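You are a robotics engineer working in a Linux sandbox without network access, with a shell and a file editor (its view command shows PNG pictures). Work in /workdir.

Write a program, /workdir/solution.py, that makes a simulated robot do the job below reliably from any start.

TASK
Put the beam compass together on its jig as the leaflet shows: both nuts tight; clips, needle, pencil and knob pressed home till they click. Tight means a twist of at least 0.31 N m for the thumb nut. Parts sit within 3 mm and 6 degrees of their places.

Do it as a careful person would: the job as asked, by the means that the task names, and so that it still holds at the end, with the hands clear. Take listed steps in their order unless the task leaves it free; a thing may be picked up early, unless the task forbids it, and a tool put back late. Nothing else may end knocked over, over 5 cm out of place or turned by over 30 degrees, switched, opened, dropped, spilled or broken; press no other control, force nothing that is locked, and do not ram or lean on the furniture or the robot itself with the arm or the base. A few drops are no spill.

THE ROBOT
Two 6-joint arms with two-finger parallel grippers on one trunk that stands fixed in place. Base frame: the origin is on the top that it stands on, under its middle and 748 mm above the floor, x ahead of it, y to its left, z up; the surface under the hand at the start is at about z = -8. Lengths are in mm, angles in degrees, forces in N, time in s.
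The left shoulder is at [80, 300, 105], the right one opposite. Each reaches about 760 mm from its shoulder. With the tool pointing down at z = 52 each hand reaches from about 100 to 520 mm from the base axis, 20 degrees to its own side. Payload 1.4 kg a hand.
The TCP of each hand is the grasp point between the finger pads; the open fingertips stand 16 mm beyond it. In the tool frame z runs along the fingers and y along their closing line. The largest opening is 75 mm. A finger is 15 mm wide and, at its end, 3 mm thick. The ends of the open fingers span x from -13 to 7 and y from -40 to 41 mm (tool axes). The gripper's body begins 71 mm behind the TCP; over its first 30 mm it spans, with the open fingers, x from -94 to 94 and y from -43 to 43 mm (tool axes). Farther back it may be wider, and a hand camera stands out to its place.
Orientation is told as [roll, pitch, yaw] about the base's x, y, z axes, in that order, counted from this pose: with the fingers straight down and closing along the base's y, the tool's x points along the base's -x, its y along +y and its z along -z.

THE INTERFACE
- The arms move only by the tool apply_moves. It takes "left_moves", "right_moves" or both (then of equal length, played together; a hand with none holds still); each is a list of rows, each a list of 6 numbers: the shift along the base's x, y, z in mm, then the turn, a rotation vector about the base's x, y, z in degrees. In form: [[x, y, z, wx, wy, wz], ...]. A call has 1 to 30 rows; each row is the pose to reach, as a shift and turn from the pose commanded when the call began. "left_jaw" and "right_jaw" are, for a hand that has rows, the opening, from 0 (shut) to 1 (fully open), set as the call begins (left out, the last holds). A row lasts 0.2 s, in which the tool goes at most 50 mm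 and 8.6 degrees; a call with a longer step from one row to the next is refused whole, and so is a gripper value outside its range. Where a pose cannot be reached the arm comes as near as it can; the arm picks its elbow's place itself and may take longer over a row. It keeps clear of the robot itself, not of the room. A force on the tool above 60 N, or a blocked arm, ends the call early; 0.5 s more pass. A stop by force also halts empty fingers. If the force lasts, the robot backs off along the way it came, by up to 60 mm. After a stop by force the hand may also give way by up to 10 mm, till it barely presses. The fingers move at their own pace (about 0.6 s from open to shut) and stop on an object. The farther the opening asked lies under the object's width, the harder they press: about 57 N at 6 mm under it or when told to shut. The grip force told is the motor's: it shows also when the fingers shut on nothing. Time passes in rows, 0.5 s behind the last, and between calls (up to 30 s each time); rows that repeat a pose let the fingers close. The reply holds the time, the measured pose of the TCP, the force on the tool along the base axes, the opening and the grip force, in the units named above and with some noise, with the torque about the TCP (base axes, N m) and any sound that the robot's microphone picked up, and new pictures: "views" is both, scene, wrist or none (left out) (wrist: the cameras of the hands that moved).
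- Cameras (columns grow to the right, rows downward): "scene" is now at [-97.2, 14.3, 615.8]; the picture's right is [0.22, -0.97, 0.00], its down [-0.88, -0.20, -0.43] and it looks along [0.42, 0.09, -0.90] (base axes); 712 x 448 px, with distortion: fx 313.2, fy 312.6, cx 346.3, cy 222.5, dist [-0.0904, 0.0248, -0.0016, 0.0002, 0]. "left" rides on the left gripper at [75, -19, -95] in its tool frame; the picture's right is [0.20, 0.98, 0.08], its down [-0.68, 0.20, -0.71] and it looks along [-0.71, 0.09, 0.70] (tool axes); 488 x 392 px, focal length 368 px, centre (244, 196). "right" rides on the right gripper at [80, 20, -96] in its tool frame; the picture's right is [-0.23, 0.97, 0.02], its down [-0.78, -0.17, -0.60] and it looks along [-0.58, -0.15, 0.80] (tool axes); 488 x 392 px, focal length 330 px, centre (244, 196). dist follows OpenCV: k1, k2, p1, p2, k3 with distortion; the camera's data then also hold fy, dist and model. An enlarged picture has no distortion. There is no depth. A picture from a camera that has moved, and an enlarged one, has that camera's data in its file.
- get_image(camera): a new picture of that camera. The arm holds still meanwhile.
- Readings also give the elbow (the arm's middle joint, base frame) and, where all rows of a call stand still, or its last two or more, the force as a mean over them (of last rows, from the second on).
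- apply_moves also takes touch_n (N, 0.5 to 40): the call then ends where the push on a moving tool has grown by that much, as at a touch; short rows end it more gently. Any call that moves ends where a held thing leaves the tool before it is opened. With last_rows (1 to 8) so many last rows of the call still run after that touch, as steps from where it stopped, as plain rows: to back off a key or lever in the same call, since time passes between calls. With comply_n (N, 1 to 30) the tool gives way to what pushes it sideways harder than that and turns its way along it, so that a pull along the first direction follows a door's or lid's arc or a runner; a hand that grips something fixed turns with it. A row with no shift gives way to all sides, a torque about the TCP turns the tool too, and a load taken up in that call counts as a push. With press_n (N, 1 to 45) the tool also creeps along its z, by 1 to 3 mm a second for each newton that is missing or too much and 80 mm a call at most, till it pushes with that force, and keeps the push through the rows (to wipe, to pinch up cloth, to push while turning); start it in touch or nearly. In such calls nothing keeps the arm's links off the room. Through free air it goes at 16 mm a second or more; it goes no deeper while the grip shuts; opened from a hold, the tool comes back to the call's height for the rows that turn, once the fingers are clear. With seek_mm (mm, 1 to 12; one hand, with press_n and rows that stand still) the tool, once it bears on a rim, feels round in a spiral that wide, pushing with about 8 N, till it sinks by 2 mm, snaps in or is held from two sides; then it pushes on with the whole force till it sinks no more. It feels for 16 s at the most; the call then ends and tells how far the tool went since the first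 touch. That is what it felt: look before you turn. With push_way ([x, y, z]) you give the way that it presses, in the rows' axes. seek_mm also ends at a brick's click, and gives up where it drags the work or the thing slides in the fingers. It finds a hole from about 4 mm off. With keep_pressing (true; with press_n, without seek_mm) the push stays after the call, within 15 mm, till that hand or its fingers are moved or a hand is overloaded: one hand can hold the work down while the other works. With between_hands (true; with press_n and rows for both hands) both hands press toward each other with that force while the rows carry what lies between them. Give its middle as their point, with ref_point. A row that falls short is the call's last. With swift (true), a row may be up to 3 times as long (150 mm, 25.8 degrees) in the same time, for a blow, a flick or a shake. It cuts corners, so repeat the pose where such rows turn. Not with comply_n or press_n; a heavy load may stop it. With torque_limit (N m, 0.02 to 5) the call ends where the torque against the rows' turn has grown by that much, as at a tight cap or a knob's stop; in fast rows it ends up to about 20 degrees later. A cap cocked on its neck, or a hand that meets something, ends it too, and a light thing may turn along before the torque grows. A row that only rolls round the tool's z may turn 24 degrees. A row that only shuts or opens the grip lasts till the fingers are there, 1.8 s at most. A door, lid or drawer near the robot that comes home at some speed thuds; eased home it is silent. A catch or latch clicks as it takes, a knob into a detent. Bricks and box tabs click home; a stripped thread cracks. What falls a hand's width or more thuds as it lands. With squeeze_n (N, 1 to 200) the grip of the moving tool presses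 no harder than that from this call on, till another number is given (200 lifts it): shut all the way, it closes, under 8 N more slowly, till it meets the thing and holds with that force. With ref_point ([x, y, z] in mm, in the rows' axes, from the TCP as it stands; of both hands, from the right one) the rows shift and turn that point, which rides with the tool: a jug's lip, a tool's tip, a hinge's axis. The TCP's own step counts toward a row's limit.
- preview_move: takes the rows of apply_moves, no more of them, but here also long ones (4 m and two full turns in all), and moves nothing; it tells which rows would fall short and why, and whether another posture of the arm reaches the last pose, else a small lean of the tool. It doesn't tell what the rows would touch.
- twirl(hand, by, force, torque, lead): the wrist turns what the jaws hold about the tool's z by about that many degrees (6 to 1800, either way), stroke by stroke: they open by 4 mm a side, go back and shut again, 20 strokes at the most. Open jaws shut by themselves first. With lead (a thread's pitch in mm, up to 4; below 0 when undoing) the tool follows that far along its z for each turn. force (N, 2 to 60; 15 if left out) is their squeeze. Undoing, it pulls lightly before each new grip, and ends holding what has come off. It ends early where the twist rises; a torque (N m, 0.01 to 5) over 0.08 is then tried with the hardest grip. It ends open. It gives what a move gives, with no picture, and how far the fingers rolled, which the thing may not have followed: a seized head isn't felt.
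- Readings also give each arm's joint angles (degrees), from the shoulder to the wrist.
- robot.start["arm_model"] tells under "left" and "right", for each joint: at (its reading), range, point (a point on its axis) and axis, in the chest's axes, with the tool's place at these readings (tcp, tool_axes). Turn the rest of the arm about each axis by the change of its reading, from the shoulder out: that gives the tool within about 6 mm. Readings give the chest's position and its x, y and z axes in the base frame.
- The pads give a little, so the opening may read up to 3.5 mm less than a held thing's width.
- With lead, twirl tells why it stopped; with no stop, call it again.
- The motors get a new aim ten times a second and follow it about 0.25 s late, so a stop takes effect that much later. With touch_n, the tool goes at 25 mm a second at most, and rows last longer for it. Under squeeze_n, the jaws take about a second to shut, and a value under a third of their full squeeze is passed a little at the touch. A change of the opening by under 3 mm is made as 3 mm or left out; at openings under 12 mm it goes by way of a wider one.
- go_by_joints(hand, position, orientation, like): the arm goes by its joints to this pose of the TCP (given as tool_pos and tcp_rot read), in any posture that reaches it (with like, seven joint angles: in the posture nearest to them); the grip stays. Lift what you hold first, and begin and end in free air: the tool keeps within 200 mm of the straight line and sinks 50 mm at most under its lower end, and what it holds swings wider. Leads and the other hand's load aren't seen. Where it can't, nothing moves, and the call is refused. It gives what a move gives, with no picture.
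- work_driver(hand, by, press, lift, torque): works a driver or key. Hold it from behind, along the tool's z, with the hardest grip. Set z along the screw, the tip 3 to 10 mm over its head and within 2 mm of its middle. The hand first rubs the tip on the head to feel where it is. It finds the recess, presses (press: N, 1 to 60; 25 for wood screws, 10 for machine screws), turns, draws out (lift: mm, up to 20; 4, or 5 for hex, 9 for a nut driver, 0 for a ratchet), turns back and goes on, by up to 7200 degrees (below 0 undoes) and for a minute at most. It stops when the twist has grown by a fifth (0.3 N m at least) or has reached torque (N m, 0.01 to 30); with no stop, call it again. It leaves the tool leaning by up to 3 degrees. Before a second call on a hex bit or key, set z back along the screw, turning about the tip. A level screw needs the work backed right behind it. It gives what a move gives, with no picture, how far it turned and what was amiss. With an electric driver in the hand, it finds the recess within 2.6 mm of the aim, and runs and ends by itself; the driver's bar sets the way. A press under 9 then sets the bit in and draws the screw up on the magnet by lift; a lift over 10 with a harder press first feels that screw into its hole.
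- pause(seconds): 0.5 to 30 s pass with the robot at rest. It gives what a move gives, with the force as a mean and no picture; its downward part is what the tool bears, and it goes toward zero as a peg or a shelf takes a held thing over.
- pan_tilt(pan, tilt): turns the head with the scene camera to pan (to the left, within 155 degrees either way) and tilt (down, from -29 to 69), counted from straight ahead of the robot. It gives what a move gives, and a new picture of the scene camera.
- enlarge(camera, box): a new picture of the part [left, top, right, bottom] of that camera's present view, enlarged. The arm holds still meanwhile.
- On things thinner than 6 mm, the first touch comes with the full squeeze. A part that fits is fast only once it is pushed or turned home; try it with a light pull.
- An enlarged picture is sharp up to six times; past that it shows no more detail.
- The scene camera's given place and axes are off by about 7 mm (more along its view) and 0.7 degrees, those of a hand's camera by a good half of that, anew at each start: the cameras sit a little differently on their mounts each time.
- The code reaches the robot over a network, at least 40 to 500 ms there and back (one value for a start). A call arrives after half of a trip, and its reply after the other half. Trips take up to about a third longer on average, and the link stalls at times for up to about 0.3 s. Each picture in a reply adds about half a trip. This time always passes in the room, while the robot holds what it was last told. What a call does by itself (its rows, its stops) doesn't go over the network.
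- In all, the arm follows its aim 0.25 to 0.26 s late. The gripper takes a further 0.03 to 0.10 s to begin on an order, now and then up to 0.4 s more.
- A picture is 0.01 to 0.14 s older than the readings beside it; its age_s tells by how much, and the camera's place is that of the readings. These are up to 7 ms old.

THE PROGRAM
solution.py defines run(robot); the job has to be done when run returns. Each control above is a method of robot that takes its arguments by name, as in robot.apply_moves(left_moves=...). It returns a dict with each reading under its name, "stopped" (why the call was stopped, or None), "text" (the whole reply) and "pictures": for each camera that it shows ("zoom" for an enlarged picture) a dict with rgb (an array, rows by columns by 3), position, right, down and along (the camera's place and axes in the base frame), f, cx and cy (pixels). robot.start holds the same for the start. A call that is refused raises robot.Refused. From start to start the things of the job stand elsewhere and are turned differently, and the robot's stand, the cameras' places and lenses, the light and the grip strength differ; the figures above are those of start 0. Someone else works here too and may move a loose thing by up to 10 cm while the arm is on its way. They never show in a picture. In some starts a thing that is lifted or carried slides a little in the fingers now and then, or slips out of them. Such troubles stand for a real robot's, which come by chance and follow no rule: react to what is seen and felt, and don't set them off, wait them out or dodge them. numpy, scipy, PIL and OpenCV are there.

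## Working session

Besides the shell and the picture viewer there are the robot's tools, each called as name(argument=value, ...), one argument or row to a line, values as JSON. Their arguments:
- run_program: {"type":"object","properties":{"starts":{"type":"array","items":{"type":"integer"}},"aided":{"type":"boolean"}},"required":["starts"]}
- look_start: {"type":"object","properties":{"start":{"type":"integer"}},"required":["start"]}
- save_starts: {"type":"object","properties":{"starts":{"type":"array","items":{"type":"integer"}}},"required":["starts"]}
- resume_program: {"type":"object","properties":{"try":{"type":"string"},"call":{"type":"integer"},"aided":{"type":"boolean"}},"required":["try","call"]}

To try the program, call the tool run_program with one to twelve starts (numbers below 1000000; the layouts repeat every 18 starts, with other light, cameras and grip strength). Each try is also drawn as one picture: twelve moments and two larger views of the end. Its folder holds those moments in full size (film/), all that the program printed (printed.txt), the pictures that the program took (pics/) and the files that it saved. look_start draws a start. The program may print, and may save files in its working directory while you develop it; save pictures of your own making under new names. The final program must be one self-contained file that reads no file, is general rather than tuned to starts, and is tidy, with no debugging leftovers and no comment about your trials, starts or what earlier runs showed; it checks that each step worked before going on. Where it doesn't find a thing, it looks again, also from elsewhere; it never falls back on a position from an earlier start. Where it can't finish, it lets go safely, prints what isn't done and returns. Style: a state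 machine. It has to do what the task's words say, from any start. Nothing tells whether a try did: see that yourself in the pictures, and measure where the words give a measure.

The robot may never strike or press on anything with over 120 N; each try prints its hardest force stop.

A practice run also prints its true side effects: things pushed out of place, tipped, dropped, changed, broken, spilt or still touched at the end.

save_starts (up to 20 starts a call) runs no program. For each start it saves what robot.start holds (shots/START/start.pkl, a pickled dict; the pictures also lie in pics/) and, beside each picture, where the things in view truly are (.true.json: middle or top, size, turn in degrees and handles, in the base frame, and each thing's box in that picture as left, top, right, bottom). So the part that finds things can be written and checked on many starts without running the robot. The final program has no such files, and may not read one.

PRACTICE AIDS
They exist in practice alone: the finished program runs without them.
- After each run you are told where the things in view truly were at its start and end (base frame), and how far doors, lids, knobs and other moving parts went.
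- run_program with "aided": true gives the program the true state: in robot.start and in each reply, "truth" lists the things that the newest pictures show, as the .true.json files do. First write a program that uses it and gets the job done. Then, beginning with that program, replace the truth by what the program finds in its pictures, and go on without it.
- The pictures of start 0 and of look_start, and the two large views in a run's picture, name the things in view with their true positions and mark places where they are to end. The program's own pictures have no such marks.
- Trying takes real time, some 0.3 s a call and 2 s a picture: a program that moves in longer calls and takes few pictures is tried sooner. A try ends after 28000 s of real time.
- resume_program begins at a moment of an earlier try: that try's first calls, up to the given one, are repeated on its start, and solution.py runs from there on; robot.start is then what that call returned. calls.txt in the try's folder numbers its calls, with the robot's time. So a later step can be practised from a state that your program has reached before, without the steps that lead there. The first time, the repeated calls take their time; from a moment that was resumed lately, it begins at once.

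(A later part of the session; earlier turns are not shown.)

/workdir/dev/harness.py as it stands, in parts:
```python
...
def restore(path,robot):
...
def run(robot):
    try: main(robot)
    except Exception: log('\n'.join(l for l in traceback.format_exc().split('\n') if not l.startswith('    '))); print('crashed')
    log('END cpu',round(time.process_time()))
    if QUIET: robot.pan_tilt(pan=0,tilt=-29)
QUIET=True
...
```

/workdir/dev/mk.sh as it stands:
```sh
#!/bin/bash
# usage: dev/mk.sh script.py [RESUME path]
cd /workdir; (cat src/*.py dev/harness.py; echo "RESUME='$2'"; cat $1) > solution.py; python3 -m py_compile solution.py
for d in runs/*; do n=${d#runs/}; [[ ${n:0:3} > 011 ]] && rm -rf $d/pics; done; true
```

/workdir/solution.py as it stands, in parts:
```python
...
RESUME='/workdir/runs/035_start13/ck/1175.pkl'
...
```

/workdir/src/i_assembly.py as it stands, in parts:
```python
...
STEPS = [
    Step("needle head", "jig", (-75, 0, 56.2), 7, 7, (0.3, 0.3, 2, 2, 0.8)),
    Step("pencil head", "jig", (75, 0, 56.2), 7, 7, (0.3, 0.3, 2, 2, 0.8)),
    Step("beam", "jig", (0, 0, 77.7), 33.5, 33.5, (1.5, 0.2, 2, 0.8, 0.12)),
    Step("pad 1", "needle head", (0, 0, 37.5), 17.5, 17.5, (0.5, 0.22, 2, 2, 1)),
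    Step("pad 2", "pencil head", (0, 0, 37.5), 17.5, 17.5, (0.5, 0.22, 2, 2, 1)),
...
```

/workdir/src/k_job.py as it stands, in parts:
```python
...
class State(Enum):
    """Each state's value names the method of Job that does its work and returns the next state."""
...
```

```bash
cd /workdir && cat src/i_assembly.py src/g_arms.py
```

```text
# --------------------------------------------------------------------------- the assembly

@dataclass
class Step:
    """A part goes down onto its seat on the base.

    depth: how far above the seat it first may touch. entry: how far it then sinks without force.
    play: the misses along x and y, and about x, y and z, that still let it enter.
    """
    part: str
    base: str
    seat: tuple
    depth: float
    entry: float
    play: tuple
    fastening: str = "place"

    @property
    def presser(self):
        return HANDS[self.base == "pencil head" or self.seat[0] > 0]

    @property
    def rest(self):
        return self.depth - self.entry

    @property
    def lift(self):
        return max(self.depth + 9, 17)


HEADS = ("needle head", "pencil head")
STEPS = [
    Step("needle head", "jig", (-75, 0, 56.2), 7, 7, (0.3, 0.3, 2, 2, 0.8)),
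    Step("pencil head", "jig", (75, 0, 56.2), 7, 7, (0.3, 0.3, 2, 2, 0.8)),
    Step("beam", "jig", (0, 0, 77.7), 33.5, 33.5, (1.5, 0.2, 2, 0.8, 0.12)),
    Step("pad 1", "needle head", (0, 0, 37.5), 17.5, 17.5, (0.5, 0.22, 2, 2, 1)),
    Step("pad 2", "pencil head", (0, 0, 37.5), 17.5, 17.5, (0.5, 0.22, 2, 2, 1)),
    Step("nut 1", "needle head", (0, 0, 45.5), 9.5, 2, (0.5, 0.5, 2, 2, 90), "screw"),
    Step("nut 2", "pencil head", (0, 0, 45.5), 9.5, 2, (0.5, 0.5, 2, 2, 90), "screw"),
    Step("clip 1", "beam", (-112, 0, 1.55), 10.2, 8, (0.35, 0.4, 2, 2, 1.2), "press"),
    Step("clip 2", "beam", (112, 0, 1.55), 10.2, 8, (0.35, 0.4, 2, 2, 1.2), "press"),
    Step("needle", "needle head", (0, -30.1, -31.3), 52.8, 50, (0.8, 0.8, 1.5, 1.5, 90), "press"),
    Step("pencil", "pencil head", (0, -30.1, -31.3), 52.8, 50, (0.8, 0.8, 1.5, 1.5, 90), "press"),
    Step("knob", "needle", (0, 0, 96.7), 11.9, 9, (0.5, 0.5, 2, 2, 90), "press"),
]


class Assembly:
    """Knows where each part belongs, and looks how far it is from there."""

    def __init__(self, things, belief, eyes):
        self.things, self.belief, self.eyes, self.jig = things, belief, eyes, things["jig"]

    def seat(self, step):
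        """Where the step's part belongs, by where its base is now."""
        belief, base, jig = self.belief, self.things[step.base], self.belief.pose(self.jig)
        mouth = nearest_twin(base.kind, belief.pose(base), jig, belief.scale)
        mouth = mouth @ frame((step.seat + Z * step.depth) * belief.scale)
        pose = moved(mouth, turn=turn_onto(mouth[:3, 2], jig[:3, 2])) @ frame(-Z * step.depth * belief.scale)
        if step.part == "beam":
            first, second = (carry(inverse(pose) @ belief.pose(self.things[name]), 50 * Z * belief.scale)
                             for name in HEADS)
            pose = pose @ frame(Y * (first + second) / 2, turn_onto(X, (second - first) * (1, 1, 0)))
        return pose

    def offset(self, step):
        """Shift and turn of the step's part from its seat, in the seat's axes."""
        part, seat = self.things[step.part], self.seat(step)
        pose = nearest_twin(part.kind, self.belief.pose(part), seat, self.belief.scale)
        return step_between(frame(), inverse(seat) @ pose)

    def height(self, step):
        return self.offset(step)[2]

    def entered(self, step):
        offset = self.offset(step)
        return length(offset[:2]) < 3.5 and -5 < offset[2] < step.depth * self.belief.scale and length(offset[3:]) < 12

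    def seated(self, step):
        offset = self.offset(step)
        return length(offset[:3]) < 2.5 and length(offset[3:]) < 5.5

    def tipped(self):
        """Looks whether the compass has tipped forward onto its points, which takes the nuts along."""
        shifts = []
        for step in (each for each in STEPS if each.fastening == "screw"):
            self.expect(step)
            self.belief.loosen(self.things[step.part], spread((0, 5, 1), (6, 0, 0)))
            self.watch(step, "scene")
            shifts.append(self.offset(step)[1])
            self.expect(step)
        return min(shifts) < -4

    def nose(self, step):
        """The middle of the part's underside."""
        return carry(self.seat(step), self.offset(step)[:3])

    def tool_for(self, step, height):
        """The tool pose that holds the step's part so high above its seat."""
        part, seat = self.things[step.part], self.seat(step) @ frame(Z * height)
        pose = nearest_twin(part.kind, self.belief.pose(part), seat, self.belief.scale)
        return seat @ inverse(pose) @ self.belief.pose(part.carrier)

    def expect(self, step, height=0):
        """Supposes that the part sits so high above its seat."""
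        part, pose = self.things[step.part], self.seat(step) @ frame(Z * height)
        doubt = spread((0.5, 0.5, 1), min(2, 60 / part.kind.shape.radius))
        self.belief.put(part, inverse(self.belief.pose(self.jig)) @ pose, doubt, self.jig)

    def unsettle(self):
        """Allows for what a touch does to the jig and the parts that sit loosely on it."""
        self.belief.loosen(self.jig, spread((0.2, 0.2, 0), (0, 0, 0.07)))
        for thing in self.belief.located():
            if thing.carrier is self.jig:
                self.belief.stir(thing, (0.25, 0.25, 0.05), min(0.7, 25 / thing.kind.shape.radius))

    def watch(self, step, *cameras):
        """Looks at the step's part together with what it goes onto. Tells of the part what Eyes.observe does."""
        part = self.things[step.part]
        points = np.vstack([self.eyes.corners(part), carry(self.seat(step), circle(20, step.depth - 15))])
        names = dict.fromkeys(["jig", *(HEADS if step.part == "beam" else ()), step.base, step.part])
        things = [self.things[name] for name in names]
        verdicts = [self.eyes.look(camera, things, points, 12)[-1] for camera in cameras]
        return max((verdict for verdict in verdicts if verdict is not None), default=None)


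# --------------------------------------------------------------------------- moving

JOINT_SIGNS = {"left": np.array([-1, 1, 1, 1, 1, 1]), "right": np.array([1, 1, 1, 1, -1, -1])}
JOINT_ZEROS = np.array([0, -0.12, 90, 90, 90, 0])
FRICTION_LAG = np.array([0.5, 1.1, 1.05, 0.85, 0.65, 0.65])
SLOWNESS = np.array([0, 0, 0, 0.6, 0.7, 0.7])
SHORT_PULSE_GAIN = np.array([0.3, 0.35, 0.5, 0.3, 0.25, 0.35])
LONG_PULSE_GAIN = np.array([0.8, 1, 1, 0.85, 0.72, 0.8])
STIFFNESS = np.array([1.35, 1.35, 1.35, 0.15, 0.15, 0.15])
PARKED = {"left": np.array([15.0, -15, -20, -12, 0, 0]), "right": np.array([-15.0, -15, -20, -12, 0, 0])}
MOST_ROWS = 30


class Trouble(Exception):
    """A step cannot go on as planned."""


class Stopped(Trouble):
    """The robot ended a move early."""


class Missing(Trouble):
    """A thing is not where it was believed to be."""

    def __init__(self, thing):
        super().__init__(thing)
        self.thing = thing

    def __str__(self):
        return f"the {self.thing.name} is not where it should be"


class Unreachable(Missing):
    """A thing cannot be moved on from where it is believed to be."""

    def __str__(self):
        return f"no hand can bring the {self.thing.name} to its place"


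class Link:
    """The robot's controls and its latest readings."""

    def __init__(self, robot):
        self.robot, self.reading, self.clicked = robot, robot.start, False

    def call(self, name, **arguments):
        try:
            reply = getattr(self.robot, name)(**arguments)
        except self.robot.Refused as refusal:
            raise Trouble(f"{name} was refused: {refusal}") from refusal
        if "left_tool_pos" in reply:
            self.reading = reply
        self.clicked |= bool(re.search("heard.*(snap|click)", reply["text"]))
        return reply

    def tool(self, hand):
        roll, pitch, yaw = self.reading[f"{hand}_tcp_rot"]
        axes = rotation(Z * yaw) @ rotation(Y * pitch) @ rotation(X * roll) @ FINGERS_DOWN
        return frame(self.reading[f"{hand}_tool_pos"], axes)

    def joints(self, hand):
        """The joint readings, made finer by the reading of the tool's place."""
        joints = (np.delete(self.reading[f"{hand}_joint angles"], 2) - JOINT_ZEROS) * JOINT_SIGNS[hand]
        frames = link_frames(hand, joints)
        slopes, miss = joint_slopes(frames, frames[6, :3, 3])[:3], (self.tool(hand) - frames[6])[:3, 3]
        return joints + slopes.T @ np.linalg.solve(slopes @ slopes.T + 9 * np.eye(3), miss)

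    def opening(self, hand):
        return self.reading[f"{hand}_opening"]

    def force(self, hand):
        return np.array(self.reading[f"{hand}_wrist_force"])

    def moment(self, hand):
        return np.array(self.reading[f"{hand}_moment"])


def finger_probes():
    """Balls (x, y, z, radius) over the finger on the side of +y, with the jaws shut."""
    sections = np.array([(*xs, *ys, z) for xs, ys, z in FINGER_SECTIONS])
    balls = []
    for z in (15.8, 13, 9, 4, -2, -9, -17, -26, -36, -47, -59, -70):
        x0, x1, y0, y1 = (np.interp(z, sections[:, 4], column) for column in sections.T[:4])
        xs = np.linspace(x0, x1, 2 + int((x1 - x0) / (6 - z / 10)))
        balls += [(x, y, z, (16 - z) / 20) for x in xs for y in (y0, y1)]
    return np.array(balls)


class Room:
    """Tells how far an arm and its load keep from everything else."""

    FINGER = finger_probes()
    GRIPPER = [(x, y, -88, 22) for x in (-79, -53, -27, -1) for y in (-28, 0, 28)] + [(-44, 0, -130, 42)]
    GRIPPER += [(-89, y, z, 10) for y in (-39, 0, 39) for z in (-75, -95, -115)]

    def __init__(self, belief, eyes, jig):
        self.belief, self.eyes, self.jig = belief, eyes, jig
        self.fixtures = [(MAST, frame(), 1)] + [(PEDESTAL, frame(foot), 1) for foot in ARM_FOOT.values()]

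    def table(self):
        return self.belief.pose(self.jig) if self.jig.located else frame()

    def obstacles(self, hand, ignored=(), with_arm=True):
        things = [(shape, self.belief.pose(thing), self.belief.size(thing))
                  for thing in self.belief.located() if (hand is None or thing.carrier != hand) and thing not in ignored
                  for shape in (thing.kind.shape, thing.kind.fittings) if shape]
        other_arm = [(shape, pose, 1) for other in HANDS if other != hand for shape, pose in self.eyes.body(other)]
        return things + self.fixtures + (other_arm if with_arm else [])

    def hand_probes(self, hand, opening):
        camera = carry(self.eyes.mount[hand], -14 * Z)
        bracket = [(*(camera * (share, share, 1)), radius) for share, radius in ((0.3, 20), (0.6, 22), (1, 30))]
        finger = self.FINGER + np.multiply.outer(opening, [(0, 0.5, 0, 0)])
        body = np.zeros(finger.shape[:-2] + (1, 1)) + (self.GRIPPER + bracket)
        return np.concatenate([finger, finger * (1, -1, 1, 1), body], axis=-2)

    def load_probes(self, thing, pose):
        points = carry(pose, thinned(thing.kind.shape.points, 120) * self.belief.scale)
        return np.c_[points, np.zeros(len(points))]

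    def distances(self, points, obstacles, reach):
        """Distance of each point from the table and the obstacles; exact up to its reach."""
        nearest, reach = carry(inverse(self.table()), points)[:, 2], np.float32(reach)
        low, high = points.min(axis=0), points.max(axis=0)
        for shape, pose, size in obstacles:
            middle = carry(pose, shape.middle * size)
            if length(middle - np.clip(middle, low, high)) < shape.radius * size + reach.max():
                local = np.float32(carry(inverse(pose), points) / size)
                outside = np.maximum.reduce([*(np.abs(local - shape.middle) - (shape.high - shape.low) / 2).T])
                near = np.flatnonzero(outside * size < reach)
                for solid in shape.solids if len(near) else ():
                    nearest[near] = np.minimum(nearest[near], solid.distance(local[near]) * size)
        return nearest

    def gaps(self, hand, joints, probes, obstacles, widest):
        """The narrowest gap at each row of joint angles; exact up to the widest that matters."""
        frames, points, radii = self.belief.frames(hand, np.atleast_2d(joints)), [], []
        for link, balls in {6: probes, **ARM_PROBES}.items():
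            points.append(balls[..., :3] @ frames[:, link, :3, :3].transpose(0, 2, 1) + frames[:, link, None, :3, 3])
            radii.append(np.broadcast_to(balls[..., 3], points[-1].shape[:2]))
        points, radii = np.hstack(points).reshape(-1, 3), np.hstack(radii).ravel()
        return (self.distances(points, obstacles, radii + widest) - radii).reshape(len(frames), -1).min(axis=1)


class Arm:
    """Moves one arm to true poses, leading each joint by the lag that its friction causes."""

    def __init__(self, hand, link, belief, room):
        self.hand, self.link, self.belief, self.room = hand, link, belief, room
        self.told, self.ways = link.tool(hand), np.zeros(6)
        self.lags = {way: FRICTION_LAG.copy() for way in (-1, 1)}
        belief.read_joints(hand, link.joints(hand))

    @property
    def joints(self):
        return self.belief.links[self.hand]

    @property
    def motors(self):
        return self.belief.joints[self.hand]

    @property
    def pose(self):
        return self.belief.pose(self.hand)

    @property
    def opening(self):
        return self.link.opening(self.hand)

    def held(self):
        return [thing for thing in self.belief.located() if thing.carrier == self.hand]

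    def call(self, name, **arguments):
        reply = self.link.call(name, **arguments)
        self.belief.read_joints(self.hand, self.link.joints(self.hand))
        return reply

    def relax(self):
        """Tells the arm to stay where it is, which ends every push and makes its commanded pose known."""
        reading, told = self.link.reading, self.link.tool(self.hand)
        self.call("go_by_joints", hand=self.hand, position=reading[f"{self.hand}_tool_pos"],
                  orientation=reading[f"{self.hand}_tcp_rot"], like=reading[f"{self.hand}_joint angles"])
        self.told = told

    def rows(self, poses):
        """Poses as rows that count from the commanded pose, their turns running on beyond half a circle."""
        rows = [np.zeros(6)]
        for pose in poses:
            row = step_between(self.told, pose)
            beyond = row - np.r_[0, 0, 0, 360 * unit(row[3:])]
            rows.append(min(row, beyond, key=lambda each: length(each - rows[-1])))
        return {f"{self.hand}_moves": np.array(rows[1:]).tolist()}

    def play(self, commands, opening=None, **options):
        """Commands these joint angles, one row each."""
        if opening is not None:
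            options[f"{self.hand}_jaw"] = float(np.clip(opening / WIDEST_OPENING, 0, 1))
        poses = tool_pose(self.hand, np.clip(commands, *JOINT_RANGE.T))
        for part in np.array_split(poses, math.ceil(len(poses) / MOST_ROWS)):
            steps = [step_between(*pair) for pair in zip([self.told, *part], part)]
            swift = any(length(step[:3]) > 48 or length(step[3:]) > 8.2 for step in steps)
            reply = self.call("apply_moves", **self.rows(part), swift=swift, **options)
            self.told = part[-1]
            if reply["stopped"] or "short" in reply["text"]:
                self.relax()
                raise Stopped(f"the {self.hand} arm did not get there: {reply['stopped'] or 'out of reach'}")
        return reply

    def reaches(self, tool):
        """Whether the robot itself finds this tool pose clear of its body."""
        goal = self.belief.joints_to_reach(self.hand, tool)[0]
        poses = tool_pose(self.hand, np.vstack([np.linspace(self.motors, self.raised(goal, 80), 7), goal]))
        return not re.search(r"short: row [\d, ]*8", self.link.call("preview_move", **self.rows(poses))["text"])

    def lead(self):
        return self.ways * np.where(self.ways > 0, self.lags[1], self.lags[-1])

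    def resting(self, steps=0):
        """A command that leaves the motors at rest so far from where they are, at the end of their slack."""
        return self.motors + steps + 0.3 * self.lead()

    def set_jaw(self, opening, **options):
        self.play([self.resting()] * 3, opening, **options)

    def follow(self, waypoints, pace, opening=None, free=True, **options):
        """Goes through these joint angles at a pace in mm per row."""
        corners = np.vstack([self.joints, waypoints])
        fine = np.vstack([np.linspace(a, b, 9)[1:] for a, b in zip(corners, corners[1:])])
        fine = np.vstack([corners[:1], fine])
        poses = tool_pose(self.hand, fine)
        shifts, turns = np.linalg.norm([step_between(*pair).reshape(2, 3) for pair in zip(poses, poses[1:])], axis=2).T
        spans = np.maximum(shifts, 4.8 * np.maximum(turns, np.abs(np.diff(fine, axis=0)).max(axis=1)))
        way = np.r_[0, np.cumsum(spans + 1e-6)]
        shares = np.linspace(0, 1, math.ceil(1.2 * way[-1] / pace) + 1)[1:]
        shares -= 0.2 * np.sin(2 * np.pi * shares) / (2 * np.pi)
        path = np.array([np.interp(shares * way[-1], way, column) for column in fine.T]).T
        commands, reached, idle, dwell = [], self.joints, np.full(6, np.inf), 4 if pace > 12 else 2
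        for joints in [*path, *[path[-1]] * (dwell + 1)]:
            step = np.where(np.abs(joints - reached) > np.where(idle, 0.15, 0.03), joints - reached, 0)
            self.ways, reached, idle = np.where(step, np.sign(step), self.ways), reached + step, np.where(step, 0, idle + 1)
            motors = np.where(idle < np.inf, reached + self.ways * BACKLASH, self.motors)
            commands.append(motors + np.where(idle > dwell, 0.3, 1) * self.lead() + np.clip(SLOWNESS * step, -1, 1))
        self.play(commands, opening, **options)
        if free:
            self.learn(0.6 * (idle <= dwell + 2) * (reached - self.joints) * self.ways)

    def slide(self, goal, pace=5, **options):
        """Moves the tool along a straight line."""
        count = 1 + int(length(step_between(self.pose, goal)) / 12)
        poses = np.array([blend(self.pose, goal, k / count) for k in range(1, count + 1)])
        joints = np.clip(self.belief.joints_to_reach(self.hand, poses)[0], *(JOINT_RANGE + (1, -1)).T)
        self.follow(joints, pace, **options)

    def circle(self, goal, radius):
        """Leads the command once round a pose, which pulls a caught tool gently to all sides."""
        poses = np.array([*(moved(goal, shift) for shift in circle(radius, 0, sides=10)), goal])
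        self.play(self.belief.joints_to_reach(self.hand, poses)[0])

    def raised(self, joints, height):
        """Joint angles with the wrist higher and nearer to the shoulder, the tool turned as little as may be."""
        pose = tool_pose(self.hand, joints)
        outward = (link_frames(self.hand, joints)[3, :3, 3] - ARM_FOOT[self.hand]) * (1, 1, 0)
        inward = np.clip((length(outward) - 280) / 200, 0, 1) * max(height - 50, 0)
        return np.clip(joints_for(self.hand, moved(pose, Z * height - unit(outward) * inward))[0],
                       *(JOINT_RANGE + (3, -3)).T)

    def travel(self, goal, opening=None):
        """Goes to joint angles through free air, rising as far as is needed."""
        probes = [self.room.hand_probes(self.hand, max(self.opening, opening or 0))]
        probes = np.vstack(probes + [self.room.load_probes(thing, thing.pose) for thing in self.held()])
        obstacles = self.room.obstacles(self.hand)
        ends, routes = self.room.gaps(self.hand, [self.joints, goal], probes, obstacles, 30), []
        for height in (0, 40, 80, 130, 190, 260):
            corners = [self.joints, *(self.raised(end, height) for end in (self.joints, goal) if height), goal]
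            path = np.vstack([np.linspace(a, b, 3 + int(np.abs(b - a).max() / 3)) for a, b in zip(corners, corners[1:])])
            places = tool_pose(self.hand, path)[:, :3, 3]
            wanted = [gap - 1 + 0.3 * np.linalg.norm((places - end) * (1, 1, 0.1), axis=1)
                      for gap, end in zip(ends, places[[0, -1]])]
            gaps = self.room.gaps(self.hand, path, probes, obstacles, 30)
            routes.append((max((np.minimum(np.minimum(*wanted), 25) - gaps).max(), 0), height, gaps.min(), corners[1:]))
            if routes[-1][0] == 0:
                break
        _, _, narrowest, corners = min(routes)
        if narrowest < min(ends.min() - 2, 4):
            raise Trouble(f"the {self.hand} arm has no free way")
        self.follow(corners, 33, opening)

    def nudge(self, steps):
        """Turns the joints by small steps, with pulses just beyond their friction."""
        before, moving, short = self.motors, steps != 0, np.abs(steps) < 0.3
        self.ways = np.where(moving, np.sign(steps), self.ways)
        gain, rest = np.where(short, SHORT_PULSE_GAIN, LONG_PULSE_GAIN), self.resting(steps)
        extra = np.minimum(np.abs(steps) * (1 / gain - 1), np.where(short, 1.2, 0.2))
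        pulse = np.where(moving, before + steps + self.lead() + self.ways * extra, rest)
        self.play([pulse] + [np.where(short, rest, pulse)] * (0 if short.all() else 3) + [rest])
        self.learn(moving * (before + steps - self.motors) * self.ways * np.where(short, 1.2, 0.7))

    def learn(self, shortfall):
        for way, lags in self.lags.items():
            lags += (self.ways == way) * np.clip(shortfall, -0.5, 0.5)
            np.clip(lags, 0.1, 2 * FRICTION_LAG + 0.3, out=lags)

    def correct(self, miss, point, tolerance):
        """Takes away a small shift and turn of a point on the tool, sparing the joints that cannot step so finely."""
        slopes = joint_slopes(self.belief.frames(self.hand, self.joints), point)
        slopes, miss, choices = np.linalg.solve(tolerance, slopes), np.linalg.solve(tolerance, miss), []
        scatter = np.sum(slopes ** 2, axis=0) * np.array([0.12, 0.12, 0.14, 0.05, 0.05, 0.08]) ** 2
        for used in list(itertools.product((0, 1), repeat=6))[1:]:
            steps = np.linalg.solve((slopes * used).T @ (slopes * used) + 0.02 * np.eye(6), (slopes * used).T @ miss)
            choices.append((np.sum((slopes @ steps - miss) ** 2) + scatter @ used, steps))
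        steps = min(choices, key=lambda each: each[0])[1]
        if np.abs(steps).max() > 2.5:
            self.follow([self.joints + steps], 4)
        else:
            self.nudge(0.85 * steps)

    def lowering(self, point):
        """How a point on the tool moves, for each mm that it sinks, when the shoulder alone lowers it."""
        slopes = joint_slopes(self.belief.frames(self.hand, self.joints), point)[:, 1]
        return slopes / -slopes[2]

    def dip(self, point, depth, pace=2):
        """Lowers or lifts a point with the shoulder alone, so that the other joints keep their aim."""
        self.follow([self.joints + np.eye(6)[1] * length(self.lowering(point)[3:]) * depth], pace, free=depth < 0)

    def windup(self, joints):
        """How far beyond its place each joint is told to go, per newton with which the fingertips push each way."""
        frames = self.belief.frames(self.hand, joints)
        return np.degrees(joint_slopes(frames, carry(frames[6], 10 * Z))[:3]) / 1000 / STIFFNESS

    def push(self, joints, force):
        """Winds the joints up, or back, until the tool pushes with this force."""
        start, goal = joints_for(self.hand, self.told)[0], joints + force @ self.windup(joints)
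        ramp = np.linspace(start, goal, 2 + int(np.abs(goal - start).max() / 2.5))
        self.play([*ramp[1:], goal, goal])
```

```bash
cd /workdir && cat src/h_planner.py; cat dev/harness.py
```

```text
# --------------------------------------------------------------------------- choosing a grasp

PITCHES = np.arange(-180, 180, 7.5)
SKEWS = list(itertools.product((0, -18, 18), (0, -17, 17, -33, 33), (0, 3.5)))
RELEASE_TILTS = (0, -8, 8, -15, 15)
STOPOVER_SPOTS = {"jig": [(0, -44), (-120, -44), (120, -44)], "beam board": [(-15, -40), (-15, 30), (-15, 100)],
                  "head board": [(0, -55), (0, 55)]}
STOPOVER_COST = 6
KEPT_OFF_THE_FEET = (((-38, 0, -80), 137), ((80, 0, -120), 85))
PRESSING_SAG = 6
STRETCHED_ELBOW = -35
UNSURVEYED = Shape([box((150, 400), 300, (0, 60), "paper")], spacing=100)


@dataclass
class Move:
    """A hand takes a thing, with its tool at a pose that counts from the thing, and brings it to the target.

    There it does what the ending names, after which the thing has the pose of the place."""
    hand: str
    tool: np.ndarray
    width: float
    opening: float
    standoff: float
    cost: float
    target: np.ndarray = None
    place: np.ndarray = None
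    ending: str = "insert"


@dataclass
class Options:
    """Tool poses, by variant and grip, for taking or giving a thing at one place, with the costs for each hand."""
    tools: np.ndarray
    costs: np.ndarray
    spares: tuple = (20, 13, 8)
    leeway: object = 0.1
    neighbours: list = None
    openings: dict = field(default_factory=dict)

    def __post_init__(self):
        self.least = self.costs.min(axis=1)

    def charge(self, index, costs):
        self.costs[index] = costs
        self.least = self.costs.min(axis=1)


@lru_cache
def grips_of(kind, scale):
    """Tool poses in the thing's frame, with the width between the fingers and the way back that clears the thing."""
    tools, widths, standoffs = [], [], []
    for (point, axis, width, reach), side, pitch in itertools.product(kind.grips, (-1, 1), PITCHES):
        along = rotation(axis * pitch) @ (-Z if abs(axis[2]) < 0.5 else Y)
        position = np.array(point) * scale + along * (reach * scale - FINGERTIP - 2.5 * abs(math.sin(pitch * math.pi / 90)))
        tool = frame(position, np.c_[np.cross(side * axis, along), side * axis, along])
        inside = carry(inverse(tool), thinned(kind.shape.points, 200) * scale)
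        standoff = FINGERTIP - inside[np.abs(inside[:, 0]) < 25, 2].min()
        if standoff < 55:
            tools, widths, standoffs = tools + [tool], widths + [width * scale], standoffs + [standoff + 6]
    return np.array(tools), np.array(widths), np.array(standoffs)


def cheapest_route(taking, giving, toll):
    """The cost of up to three moves, and (role, hand, place, grip) of both ends of each; role 0 takes, 1 gives.

    Costs go by hand, place and grip. Place 0 is the start for taking and the goal for giving."""
    onward, levels = np.r_[0, np.full(giving.shape[1] - 1, np.inf)], []
    for _ in range(3):
        holding = giving + onward[:, None]
        lying = taking + holding.min(axis=1, keepdims=True)
        onward, levels = np.r_[0, lying.min(axis=(0, 2))[1:] + toll], [(lying, holding), *levels]
    total, place, route = lying[:, 0].min(), 0, []
    for lying, holding in levels:
        side, grip = np.unravel_index(lying[:, place].argmin(), lying[:, place].shape)
        route.append((0, side, place, grip))
        place = holding[side, :, grip].argmin()
        route.append((1, side, place, grip))
        if place == 0:
            break
    return total, route


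class Planner:
    """Finds grasps on one thing that bring it to a goal, if need be by way of stopovers or of the other hand."""

    def __init__(self, room, thing, lift=0, shunned=()):
        self.room, self.belief, self.thing, self.lift, self.shunned = room, room.belief, thing, lift, shunned
        self.pose, self.twins = self.belief.pose(thing), twins_of(thing.kind, self.belief.scale)
        self.grips, self.widths, self.standoffs = grips_of(thing.kind, round(self.belief.scale, 2))
        self.present = np.zeros(len(self.grips), bool)
        self.obstacles = room.obstacles(None, [thing], with_arm=False)
        self.supports = [each for each in self.belief.located() if each.name in STOPOVER_SPOTS]
        for board in self.supports[1:]:
            middle = self.belief.pose(board)[:3, 3]
            beyond = frame(middle, Z * math.copysign(90, middle[1] - room.table()[1, 3]))
            if UNSURVEYED.clearance(carry(inverse(beyond), room.eyes.corners(thing))).min() > 35:
                self.obstacles.append((UNSURVEYED, beyond, 1))

    def add_present_grip(self):
        grip = inverse(self.thing.pose)
        like = np.abs(self.twins[:, None] @ self.grips - grip)[..., :3].sum(axis=(2, 3)).min(axis=0).argmin()
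        self.grips, self.present = np.vstack([self.grips, [grip]]), np.r_[self.present, True]
        self.widths, self.standoffs = (np.r_[each, each[like]] for each in (self.widths, self.standoffs))

    def strain(self, hand, tools, grips):
        """A cost of each tool pose, endless unless the arm also reaches it lifted and drawn back."""
        poses = np.array([tools] * 3)
        poses[1, :, 2, 3] += self.lift
        poses[2, :, :3, 3] -= tools[:, :3, 2] * self.standoffs[grips, None]
        joints, margins = self.belief.joints_to_reach(hand, poses)
        margin = (margins - np.maximum(STRETCHED_ELBOW - joints[..., 2], 0) / 6).min(axis=0)
        lean = np.degrees(np.arccos(np.clip(-tools[:, 2, 2], -1, 1)))
        cost = np.minimum(lean / 25, 2) * lean / 25 + (np.maximum(14 - margin, 0) / 7) ** 2
        cost += (joints[0, :, 5] / 100) ** 2 + (joints[0, :, 4] / 45) ** 4
        cost += ((self.grips[grips] @ (0, 0, FINGERTIP, 1))[:, 0] / 25) ** 2 + 2 * self.grips[grips, 2, 1] ** 2
        cost += 12 * np.maximum(tools[:, 2] @ self.room.eyes.mount[hand][:, 2] + 0.35, 0)
        for foot, (point, radius) in itertools.product(ARM_FOOT.values(), KEPT_OFF_THE_FEET):
            room = np.linalg.norm((tools[:, :3] @ (*point, 1) - foot)[:, :2], axis=1) - radius
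            cost += np.where(room > 0, (np.maximum(24 - room, 0) / 7) ** 2, np.inf)
        for failed_hand, failed in self.shunned:
            cost += (failed_hand == hand) * 8 * np.exp(-np.sum((joints[0] - failed) ** 2, axis=1) / 25 ** 2)
        return np.where(margin > 3 * ~self.present[grips], cost, np.inf)

    def options(self, poses, extras=0, skews=SKEWS[:1], **limits):
        """The options where the thing has one of these poses. A skewed grip is turned and drawn back at the tips."""
        skewed = np.array([frame(Z * (13 - back), (lean, 0, roll)) @ frame(-Z * 13) for lean, roll, back in skews])
        tools = (poses[:, None] @ self.grips @ skewed[:, None, None]).reshape(-1, len(self.grips), 4, 4)
        extras = (np.abs(skews) @ (0.15, 0.1, 0.5))[:, None] + extras + np.zeros(len(poses))
        upright = -tools[..., 2, 2] > np.where(tools[..., 2, 3] < 50, 0.55, -0.15)
        costs, (variants, grips) = np.full((2, *upright.shape), np.inf), np.nonzero(upright)
        for cost, hand in zip(costs, HANDS):
            cost[upright] = self.strain(hand, tools[upright], grips) + extras.flat[variants]
        return Options(tools, costs, **limits)

    def weigh_crowding(self, options, side):
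        """Adds the nearness of other things to one hand's costs, with the best opening for each option."""
        hand, costs = HANDS[side], options.costs[side]
        index = np.nonzero(costs < 25)
        joints, widths = self.belief.joints_to_reach(hand, options.tools[index])[0], self.widths[index[1]]
        leeway = np.broadcast_to(options.leeway, len(self.grips))[index[1]]
        best, openings = np.full(len(joints), np.inf), np.zeros(len(joints))

        def gaps_with(spare, hopeful):
            gaps = np.full(len(joints), -100.0)
            for some in (hopeful[k:k + 200] for k in range(0, len(hopeful), 200)):
                probes = self.room.hand_probes(hand, widths[some] + spare)
                gaps[some] = self.room.gaps(hand, joints[some], probes, self.obstacles, 5)
            return gaps

        gaps = shut = gaps_with(0, np.arange(len(joints)))
        for spare in options.spares[::-1]:
            gaps = np.minimum(gaps_with(spare, np.flatnonzero(0.5 - gaps < leeway)), shut)
            cost = np.minimum((np.maximum(5 - gaps, 0) / 2.5) ** 2, 4) + (options.spares[0] - spare) / 10
            cost += np.where(0.5 - gaps < leeway, 8 * np.maximum(0.5 - gaps, 0) / leeway, np.inf)
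            best, openings = np.minimum(cost, best), np.where(cost < best, widths + spare, openings)
        if options.neighbours and len(joints):
            gaps = self.room.gaps(hand, joints, self.room.hand_probes(hand, openings), options.neighbours, 30)
            best += (np.maximum(30 - gaps, 0) / 8) ** 2
        crowding, options.openings[side] = np.full(costs.shape, np.inf), np.zeros(costs.shape)
        crowding[index], options.openings[side][index] = best, openings
        options.charge(side, costs + crowding)

    def move(self, options, side, grip, *rest):
        variant = options.costs[side, :, grip].argmin()
        return Move(HANDS[side], inverse(self.pose) @ options.tools[variant, grip], self.widths[grip],
                    options.openings[side][variant, grip], self.standoffs[grip], *rest)

    def free_spots(self):
        """Poses in which the thing can stand on the jig's base or on a board, and whether that is the dark base."""
        kind, scale = self.thing.kind, self.belief.scale
        for support, turn in itertools.product(self.supports, kind.stands):
            top, place = support.kind.shape.solids[0].corners[:, 2].max(), self.belief.pose(support)
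            for spot, yaw in itertools.product(STOPOVER_SPOTS[support.name], range(0, dict(kind.rests)[turn], 30)):
                pose = kind.resting(turn, yaw, np.r_[spot, top] * scale, scale)
                points = carry(pose, thinned(kind.shape.points, 100) * scale)
                if self.room.distances(carry(place, points + 9 * Z), self.obstacles, 9).min() > 8:
                    yield place @ pose, support.kind is JIG

    def stopovers(self):
        """(pose, ending, options to take, options to give). A stubby thing rights itself when let go at a tilt."""
        kind, corners = self.thing.kind, self.thing.kind.shape.corners * self.belief.scale
        for pose, dark in self.free_spots():
            giving = taking = self.options(pose @ self.twins, dark * kind.stubby)
            if kind.stubby and pose[2, 2] > 0.9:
                poses = np.vstack([pose @ self.twins @ frame(turn=Y * tilt) for tilt in RELEASE_TILTS])
                poses[:, 2, 3] -= (corners @ poses[:, 2, :3].T).min(axis=0)
                giving = self.options(poses, np.repeat(np.abs(RELEASE_TILTS) / 8, len(self.twins)), spares=(11,))
            yield pose, "set_down", taking, giving

    def handovers(self):
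        """Stopovers in the air, where the hands lean away from each other. Only the beam has room for both."""
        for ahead, yaw, roll in itertools.product((300, 360) * (self.thing.kind is BEAM), (-20, 0, 20), (-45, 45)):
            pose = frame((ahead, 0, 190), Z * yaw) @ frame(turn=X * roll)
            giving, taking = self.options(pose @ self.twins), self.options(pose @ self.twins)
            for options, side in ((giving, int(roll < 0)), (taking, int(roll > 0))):
                options.charge(1 - side, np.inf)
                options.charge((side, options.tools[..., 1, 2] * (2 * side - 1) < 0.5), np.inf)
            yield pose, "hand_over", taking, giving

    def search(self, places, toll, reachable):
        """The first move of the cheapest route, or None. Crowding is weighed only where a route leads."""
        poses, endings, *roles = zip(*places)
        while True:
            total, route = cheapest_route(*(np.stack([each.least for each in role], axis=1) for role in roles), toll)
            if total == np.inf:
                return None
            ends = [(roles[role][place], side, grip) for role, side, place, grip in route]
            unweighed = [(options, side) for options, side, _ in ends if side not in options.openings]
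            if unweighed:
                self.weigh_crowding(*unweighed[0])
                continue
            for options, side, grip in ends[int(self.present[ends[0][2]]):2]:
                variant = options.costs[side, :, grip].argmin()
                if not reachable(HANDS[side], options.tools[variant, grip]):
                    options.charge((side, variant, grip), np.inf)
                    break
            else:
                move, place = self.move(*ends[0], total), route[1][2]
                move.target = options.tools[variant, grip] @ inverse(move.tool)
                move.place, move.ending = poses[place], endings[place]
                return move

    def first_move(self, goal, screwed, leeway, stops, reachable, giver=None):
        """How to begin bringing the thing to its goal, or None.

        The leeway allows for doubt about where it lies. A giver holds the thing out for the other hand."""
        holder = self.thing.carrier if self.thing.carrier in HANDS and not giver else None
        if holder:
            self.add_present_grip()

        def start(skews):
            options = self.options(self.pose @ self.twins, 0, skews, leeway=leeway)
            if holder:
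                options.charge(..., np.inf)
                options.charge((HANDS.index(holder), 0, -1), 0)
                options.openings = dict.fromkeys((0, 1), np.zeros(options.costs.shape[1:]))
            if giver:
                options.charge(HANDS.index(giver), np.inf)
                options.neighbours = [(shape, pose, 1) for shape, pose in self.room.eyes.body(giver)]
            return options

        end = self.options(goal @ self.twins, spares=(9,), leeway=np.where(self.present, 2.5, 0.1))
        if screwed:
            end.charge((..., np.abs(end.tools[..., 2, 0] + 0.19) > np.where(self.present, 0.33, 0.2)), np.inf)
            end.charge(..., end.costs + 10 * np.isinf(end.costs).mean(axis=1, keepdims=True) - 6)
        toll = STOPOVER_COST * (1 + stops)
        move = self.search([(goal, "insert", start(SKEWS[:1]), end)], toll, reachable)
        if move is None or move.cost > toll + 3:
            first = goal, "insert", start(SKEWS if self.thing.kind.stubby and not holder else SKEWS[:1]), end
            move = self.search([first, *self.stopovers(), *self.handovers()], toll, reachable)
        return move

    def pushing_grip(self, hand, neighbours, spares=(20, 13)):
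        """The grip on the seated thing with which a hand pushes down best, keeping well off the neighbours."""
        self.pose = moved(self.pose, -Z * PRESSING_SAG)
        options, side = self.options(self.pose @ self.twins, spares=spares, neighbours=neighbours), HANDS.index(hand)
        self.weigh_crowding(options, side)
        if options.least[side].min() == np.inf:
            raise Trouble(f"the {hand} hand finds no grip on the {self.thing.name}")
        return self.move(options, side, options.least[side].argmin(), options.least[side].min())


# ===================== development harness (not part of the final program)
import pickle, os, sys, time, traceback, re
np.set_printoptions(precision=2, suppress=True, linewidth=200)
class Dev: calls=0; file=None; link=None; truth={}; last=None; job=None
def log(*a):
    if Dev.file is None: Dev.file=open('log.txt','w',buffering=1)
    print(f"{Dev.calls} {Dev.link.reading['time_s'] if Dev.link else 0:.0f}s",*a,file=Dev.file)
_call=Link.call
def call(self,name,**k):
    Dev.link=self; Dev.calls+=1
    try: r=_call(self,name,**k)
    except Trouble as e: log('REFUSED',e); raise
    for t in r.get('truth') or []: Dev.truth[t['name'],tuple(t.get('centre',()))]=dict(t,call=Dev.calls)
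    if name=='preview_move' and 'short' in r['text']: log('  preview',r['text'][:330].replace('\n',' | '))
    if name not in('enlarge','get_image','preview_move'):
        extra=[l for l in r['text'].split('\n') if l and not re.match(r'(time_s|left_|right_|chest|head pan|truth|.*joints allow)',l)]
        if r['stopped'] or (extra and name!='pan_tilt') or name in('twirl',) or 'sound' in r: log('  CALL',name,{a:b for a,b in k.items() if 'moves' not in a},' | '.join(extra)[:400])
    return r
Link.call=call
_sight=Eyes.sight
def sight(self,pic,t,*a):
    s=_sight(self,pic,t,*a); Dev.sights=getattr(Dev,'sights',[])[-3:]+[s]; return s
Eyes.sight=sight
_observe=Eyes.observe
def observe(self,pic,t):
    Dev.sights=[]; B=self.belief; M0,S0=B.relative(self.viewer(pic),t); D0=B.doubt(S0); r=_observe(self,pic,t); M,_=B.relative(self.viewer(pic),t)
    d=step_between(M0,M)
    log('   see',pic.camera,t.name,r,' '.join(f'[{s.score:.2f} e{s.edges:.2f} b{s.bare_edges:.2f} c{s.colour:.2f} sh{s.share:.2f} su{s.surprise:.0f}]' for s in Dev.sights if s),f'd {length(d[:3]):.1f}mm {length(d[3:]):.1f}deg')
    if DUMP: 
        os.makedirs('dump',exist_ok=True); sh={id(v):k for k,v in _shared().items()}
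        pickle.dump(dict(camera=pic.camera,white=pic.white,f=pic.focal,c=pic.centre+.5,jpg=cv2.imencode('.jpg',pic.rgb[...,::-1],[1,95,cv2.IMWRITE_JPEG_SAMPLING_FACTOR,cv2.IMWRITE_JPEG_SAMPLING_FACTOR_444])[1],kind=sh[id(t.kind)],M0=M0,M=M,doubt=D0,ok=r,best=max(filter(None,Dev.sights),key=lambda s:s.score).pose if any(Dev.sights) else None,
            screens=[(_shapes()[id(a)],b,c) for a,b,c in self.screens(pic,t,M0)]),open(f'dump/{Dev.calls:04d}_{t.name.replace(" ","")}.pkl','wb'))
    if OVERLAYS:
        if not hasattr(pic,'ov'): pic.ov=pic.rgb.copy(); pic.n=Dev.calls
        o=Outline(pic,t.kind.shape,M,self.screens(pic,t,M),600); q=np.round(o.pixels).astype(int)
        for dx,dy in((0,0),(1,0),(0,1),(1,1)): pic.ov[q[:,1]+dy,q[:,0]+dx]=(0,255,0) if r else (255,0,255)
        os.makedirs('ov',exist_ok=True); cv2.imwrite(f'ov/{pic.n:04d}.jpg',pic.ov[...,::-1])
    return r
Eyes.observe=observe
OVERLAYS=True; DUMP=False
def _shapes(): return {**{id(v.shape):k+'.shape' for k,v in globals().items() if isinstance(v,Kind)},**{id(v):f'FINGERS[{k}]' for k,v in FINGERS.items()},**{id(v):f'ARM_BODY[{k}]' for k,v in ARM_BODY.items()},id(CAMERA_BODY):'CAMERA_BODY'}
def _shared(): return {k:v for k,v in globals().items() if isinstance(v,(Kind,Shape)) or (isinstance(v,type) and v.__module__==Kind.__module__)}
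def checkpoint(job,tag):
    ids={id(v):k for k,v in _shared().items()}; ids[id(job.link.robot)]='robot'; ids[id(job.finder.tiles)]='tiles'
    class P(pickle.Pickler):
        def persistent_id(s,o): return ids.get(id(o))
    os.makedirs('ck',exist_ok=True)
    with open(f'ck/{Dev.calls}.pkl','wb') as f: P(f).dump((job,Dev.calls,Dev.truth))
    log('CHECKPOINT',tag,f'cpu {time.process_time():.0f}')
def restore(path,robot):
    class U(pickle.Unpickler):
        def persistent_load(s,k): return robot if k=='robot' else {} if k=='tiles' else globals()[k]
    job,Dev.calls,Dev.truth=U(open(path,'rb')).load(); Dev.link=job.link
    if 'hand' not in job.__dict__: job.hand=job.hands[job.move.hand if job.move else 'left']
    job.__dict__.setdefault('upright',False)
    b=job.things['head board']
    if not b.kind.fittings:
        a,c=b.kind.shape.high[:2]; b.kind=head_board_kind(min(a,c),max(a,c))
        if a>c: b.pose=b.pose@frame(turn=Z*90); job.belief.placed={}
    return job
def photo(job,cam,point,border,tag=''):
    p=job.eyes.snap(cam,np.array(point,float),border); os.makedirs('ov',exist_ok=True); cv2.imwrite(f'ov/{Dev.calls:04d}.jpg',p.rgb[...,::-1]); log('photo',cam,tag)
def watcher(J,hand,point,dist=260):
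    v=J.hands[hand].viewpoints(point,dist); cams=J.belief.frames(hand,v)[:,6]@J.eyes.mount[hand]; other=J.hands[HANDS[hand=='left']].arm.pose[:3,3]
    d=np.linalg.norm(J.belief.frames(hand,v)[:,6,:2,3]-other[:2],axis=1)-0.5*cams[:,2,3]; J.hands[hand].arm.travel(v[d.argmax()],75)
def run(robot):
    try: main(robot)
    except Exception: log('\n'.join(l for l in traceback.format_exc().split('\n') if not l.startswith('    '))); print('crashed')
    log('END cpu',round(time.process_time()))
    if QUIET: robot.pan_tilt(pan=0,tilt=-29)
QUIET=True
def aim(self,look,miss,allowed,tries,*a):
    def m():
        s,p=miss(); ax=unit(allowed.T); log('  miss',ax@s,'F',self.link.force(self.name)); Dev.n+=1; return s,p
    Dev.n=0; r=_aim(self,look,m,allowed,tries,*a)
    if tries>5 or r>1: log(' aim',Dev.n,round(r,1))
    return r
_aim=Hand.aim; Hand.aim=aim
def _wrap(name):
    f=getattr(Job,name)
    def g(J):
        if name in('choose_step','insert','press','brace','screw','recover','set_down','hand_over','carry','inspect','take'): checkpoint(J,name+(' '+J.step.part if J.todo else ''))
        t=time.process_time(); step=J.step if J.todo else None
        try: r=f(J)
        except Trouble as e:
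            log('TROUBLE',name,e); Dev.troubles=getattr(Dev,'troubles',0)+1
            if Dev.troubles>MAXTROUBLE: raise RuntimeError('too many')
            raise
        if name=='survey': log('SURVEY',round(J.belief.scale,3),*[f"{t.name}{carry(J.belief.pose(t),t.kind.shape.middle).round() if t.located else ' MISSING'}" for t in J.things.values()])
        if name=='stand_up' and not J.upright: log('STOOD UP',J.hand.name,round(J.move.cost,1))
        if name=='inspect':
            for s in STEPS: log('FINAL',s.part,J.assembly.offset(s).round(1))
        if name in('plan','approach','brace','press','hand_over') and J.move: m=J.move; log('PLAN',step.part,m.hand,m.ending,f'cost {m.cost:.1f} open {m.opening:.0f} lean {angle_between((J.belief.pose(J.part)@m.tool)[:3,2],-Z):.0f}/{angle_between((m.target@m.tool)[:3,2],-Z) if m.target is not None else 0:.0f} cpu {time.process_time()-t:.1f}')
        if name in('insert','verify','place'): log(name.upper(),step.part,J.assembly.offset(step).round(1))
        return r
    g.__name__=name; setattr(Job,name,g)
MAXTROUBLE=8
def examine(self,c,t,p):
    r=_examine(self,c,t,p); log('  exam',c,t.name,round(r[0],2),carry(r[1],t.kind.shape.middle).round(),'up',r[1][2,:3].round(1)); return r
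_examine=Finder.examine; Finder.examine=examine
for _s in State:
    if _s.value and hasattr(Job,_s.value): _wrap(_s.value)
def wind(self,step,g):
    a=self.arm.joints[5]; h=self.assembly.height(step); r=_wind(self,step,g); log(' wind',round(h,1),round(a-self.arm.joints[5]),r); return r
_wind=Hand.wind; Hand.wind=wind
def push(self,q,f):
    p=self.pose; r=_push(self,q,f); log('  push',self.hand[0],f.round(),'F',self.link.force(self.hand).round(),self.link.moment(self.hand).round(1),'d',step_between(p,self.pose).round(1),self.link.clicked); return r
_push=Arm.push; Arm.push=push
def dip(self,point,depth,*a):
    z=self.pose[2,3]; _dip(self,point,depth,*a); log(' dip',round(depth,1),round(z-self.pose[2,3],1),self.link.force(self.hand))
_dip=Arm.dip; Arm.dip=dip
def nudge(self,steps):
    q=self.motors.copy(); _nudge(self,steps); log('  nudge',steps,'got',self.motors-q)
_nudge=Arm.nudge; Arm.nudge=nudge
def follow(self,way,pace,*a,**k):
    q=self.joints.copy(); lags={w:l.copy() for w,l in self.lags.items()}; _follow(self,way,pace,*a,**k)
    if k.get('free',True):
        with open('lags.txt','a') as f: print(*np.r_[HANDS.index(self.hand),pace,self.joints,joint_loads(self.hand,self.joints),self.ways,way[-1]-(way[-2] if len(way)>1 else q),np.where(self.ways>0,lags[1],lags[-1])+(way[-1]-self.joints)*self.ways].round(2),file=f)
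_follow=Arm.follow; Arm.follow=follow
def settle(self,t):
    p=self.belief.pose(t)[:3,3].copy(); _settle(self,t); log('  exam settle',t.name,(self.belief.pose(t)[:3,3]-p).round(1))
_settle=Finder.settle; Finder.settle=settle
```

```bash
cd /workdir && cat > dev/res2.py <<'E'
def main(robot):
    global QUIET
    J=restore(RESUME,robot); J.todo=STEPS[12-len(J.todo):] if J.todo else []; J.state=State.CHOOSE_STEP; J.upright=False; J.run(); QUIET=False
E
dev/mk.sh dev/res2.py /workdir/runs/035_start13/ck/1175.pkl
```

```text
(no output)
```

resume_program(
  try="035_start13",
  call=1175,
)

```text
start 13: the program ran to its end; ended at 1918 s after 56 calls; force stops 0; side effects: none; picture: runs/037_start13/film.png
truly, at the start (base frame, mm): needle head middle [272.0, 295.0, 20.0], turned -138.0 degrees; pencil head middle [448.0, 390.0, 29.0], turned 161.0 degrees; compass beam middle [299.0, -262.0, 18.0], turned 168.0 degrees; pressure pad middle [408.0, 360.0, 14.0], turned -94.0 degrees; pressure pad middle [403.0, 284.0, 14.0], turned -94.0 degrees; thumb nut middle [330.0, 409.0, 6.0], turned 160.0 degrees; end clip middle [276.0, -188.0, 9.0], turned -13.0 degrees; thumb nut middle [474.0, 159.0, 0.0], turned 108.0 degrees; end clip middle [415.0, -126.0, 0.0], turned -88.0 degrees; compass needle middle [204.0, -147.0, 59.0], turned 144.0 degrees; holder pencil middle [194.0, -196.0, 64.0], turned -102.0 degrees; wooden knob middle [183.0, -75.0, 4.0], turned -152.0 degrees; head board middle [411.0, 322.0, 2.0], turned -94.0 degrees; beam board middle [309.0, -215.0, 25.0], turned -102.0 degrees; white t-shirt middle [257.0, -486.0, 32.0], its own corners (two of the hem, then the upper outer ends) [[271.0, -426.0, -1.0], [260.0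, -488.0, -1.0], [156.0, -503.0, -2.0], [344.0, -457.0, -2.0]], the middle of its top edge [233.0, -574.0, 0.0], 19% lying open; compass jig middle [332.0, 64.0, 37.0], turned -105.0 degrees
truly, at the end (base frame, mm): needle head middle [352.0, 136.0, 75.0], turned -105.0 degrees; pencil head middle [315.0, -8.0, 76.0], turned -105.0 degrees; compass beam middle [347.0, 60.0, 78.0], turned -105.0 degrees; pressure pad middle [328.0, -11.0, 90.0], turned -106.0 degrees; pressure pad middle [365.0, 132.0, 90.0], turned -105.0 degrees; thumb nut middle [365.0, 132.0, 101.0], turned 113.0 degrees; end clip middle [319.0, -47.0, 82.0], turned -106.0 degrees; thumb nut middle [328.0, -11.0, 101.0], turned 74.0 degrees; end clip middle [375.0, 167.0, 82.0], turned 75.0 degrees; compass needle middle [337.0, 140.0, 72.0], turned -162.0 degrees; holder pencil middle [299.0, -4.0, 77.0], turned -44.0 degrees; wooden knob middle [337.0, 140.0, 128.0], turned -133.0 degrees; white t-shirt middle [257.0, -486.0, 32.0], its own corners (two of the hem, then the upper outer ends) [[271.0, -426.0, -1.0], [260.0, -488.0, -1.0], [156.0, -503.0, -2.0], [344.0, -457.0, -2.0]], the middle of its top edge [233.0, -574.0, 0.0], 19% lying open; head board middle [411.0, 322.0, 2.0], turned -94.0 degrees; laundry tray middle [251.0, -484.0, 21.0], turned -103.0 degrees; beam board middle [308.0, -213.0, 25.0], turned -102.0 degrees
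Not done: beam, clip 1, needle
```

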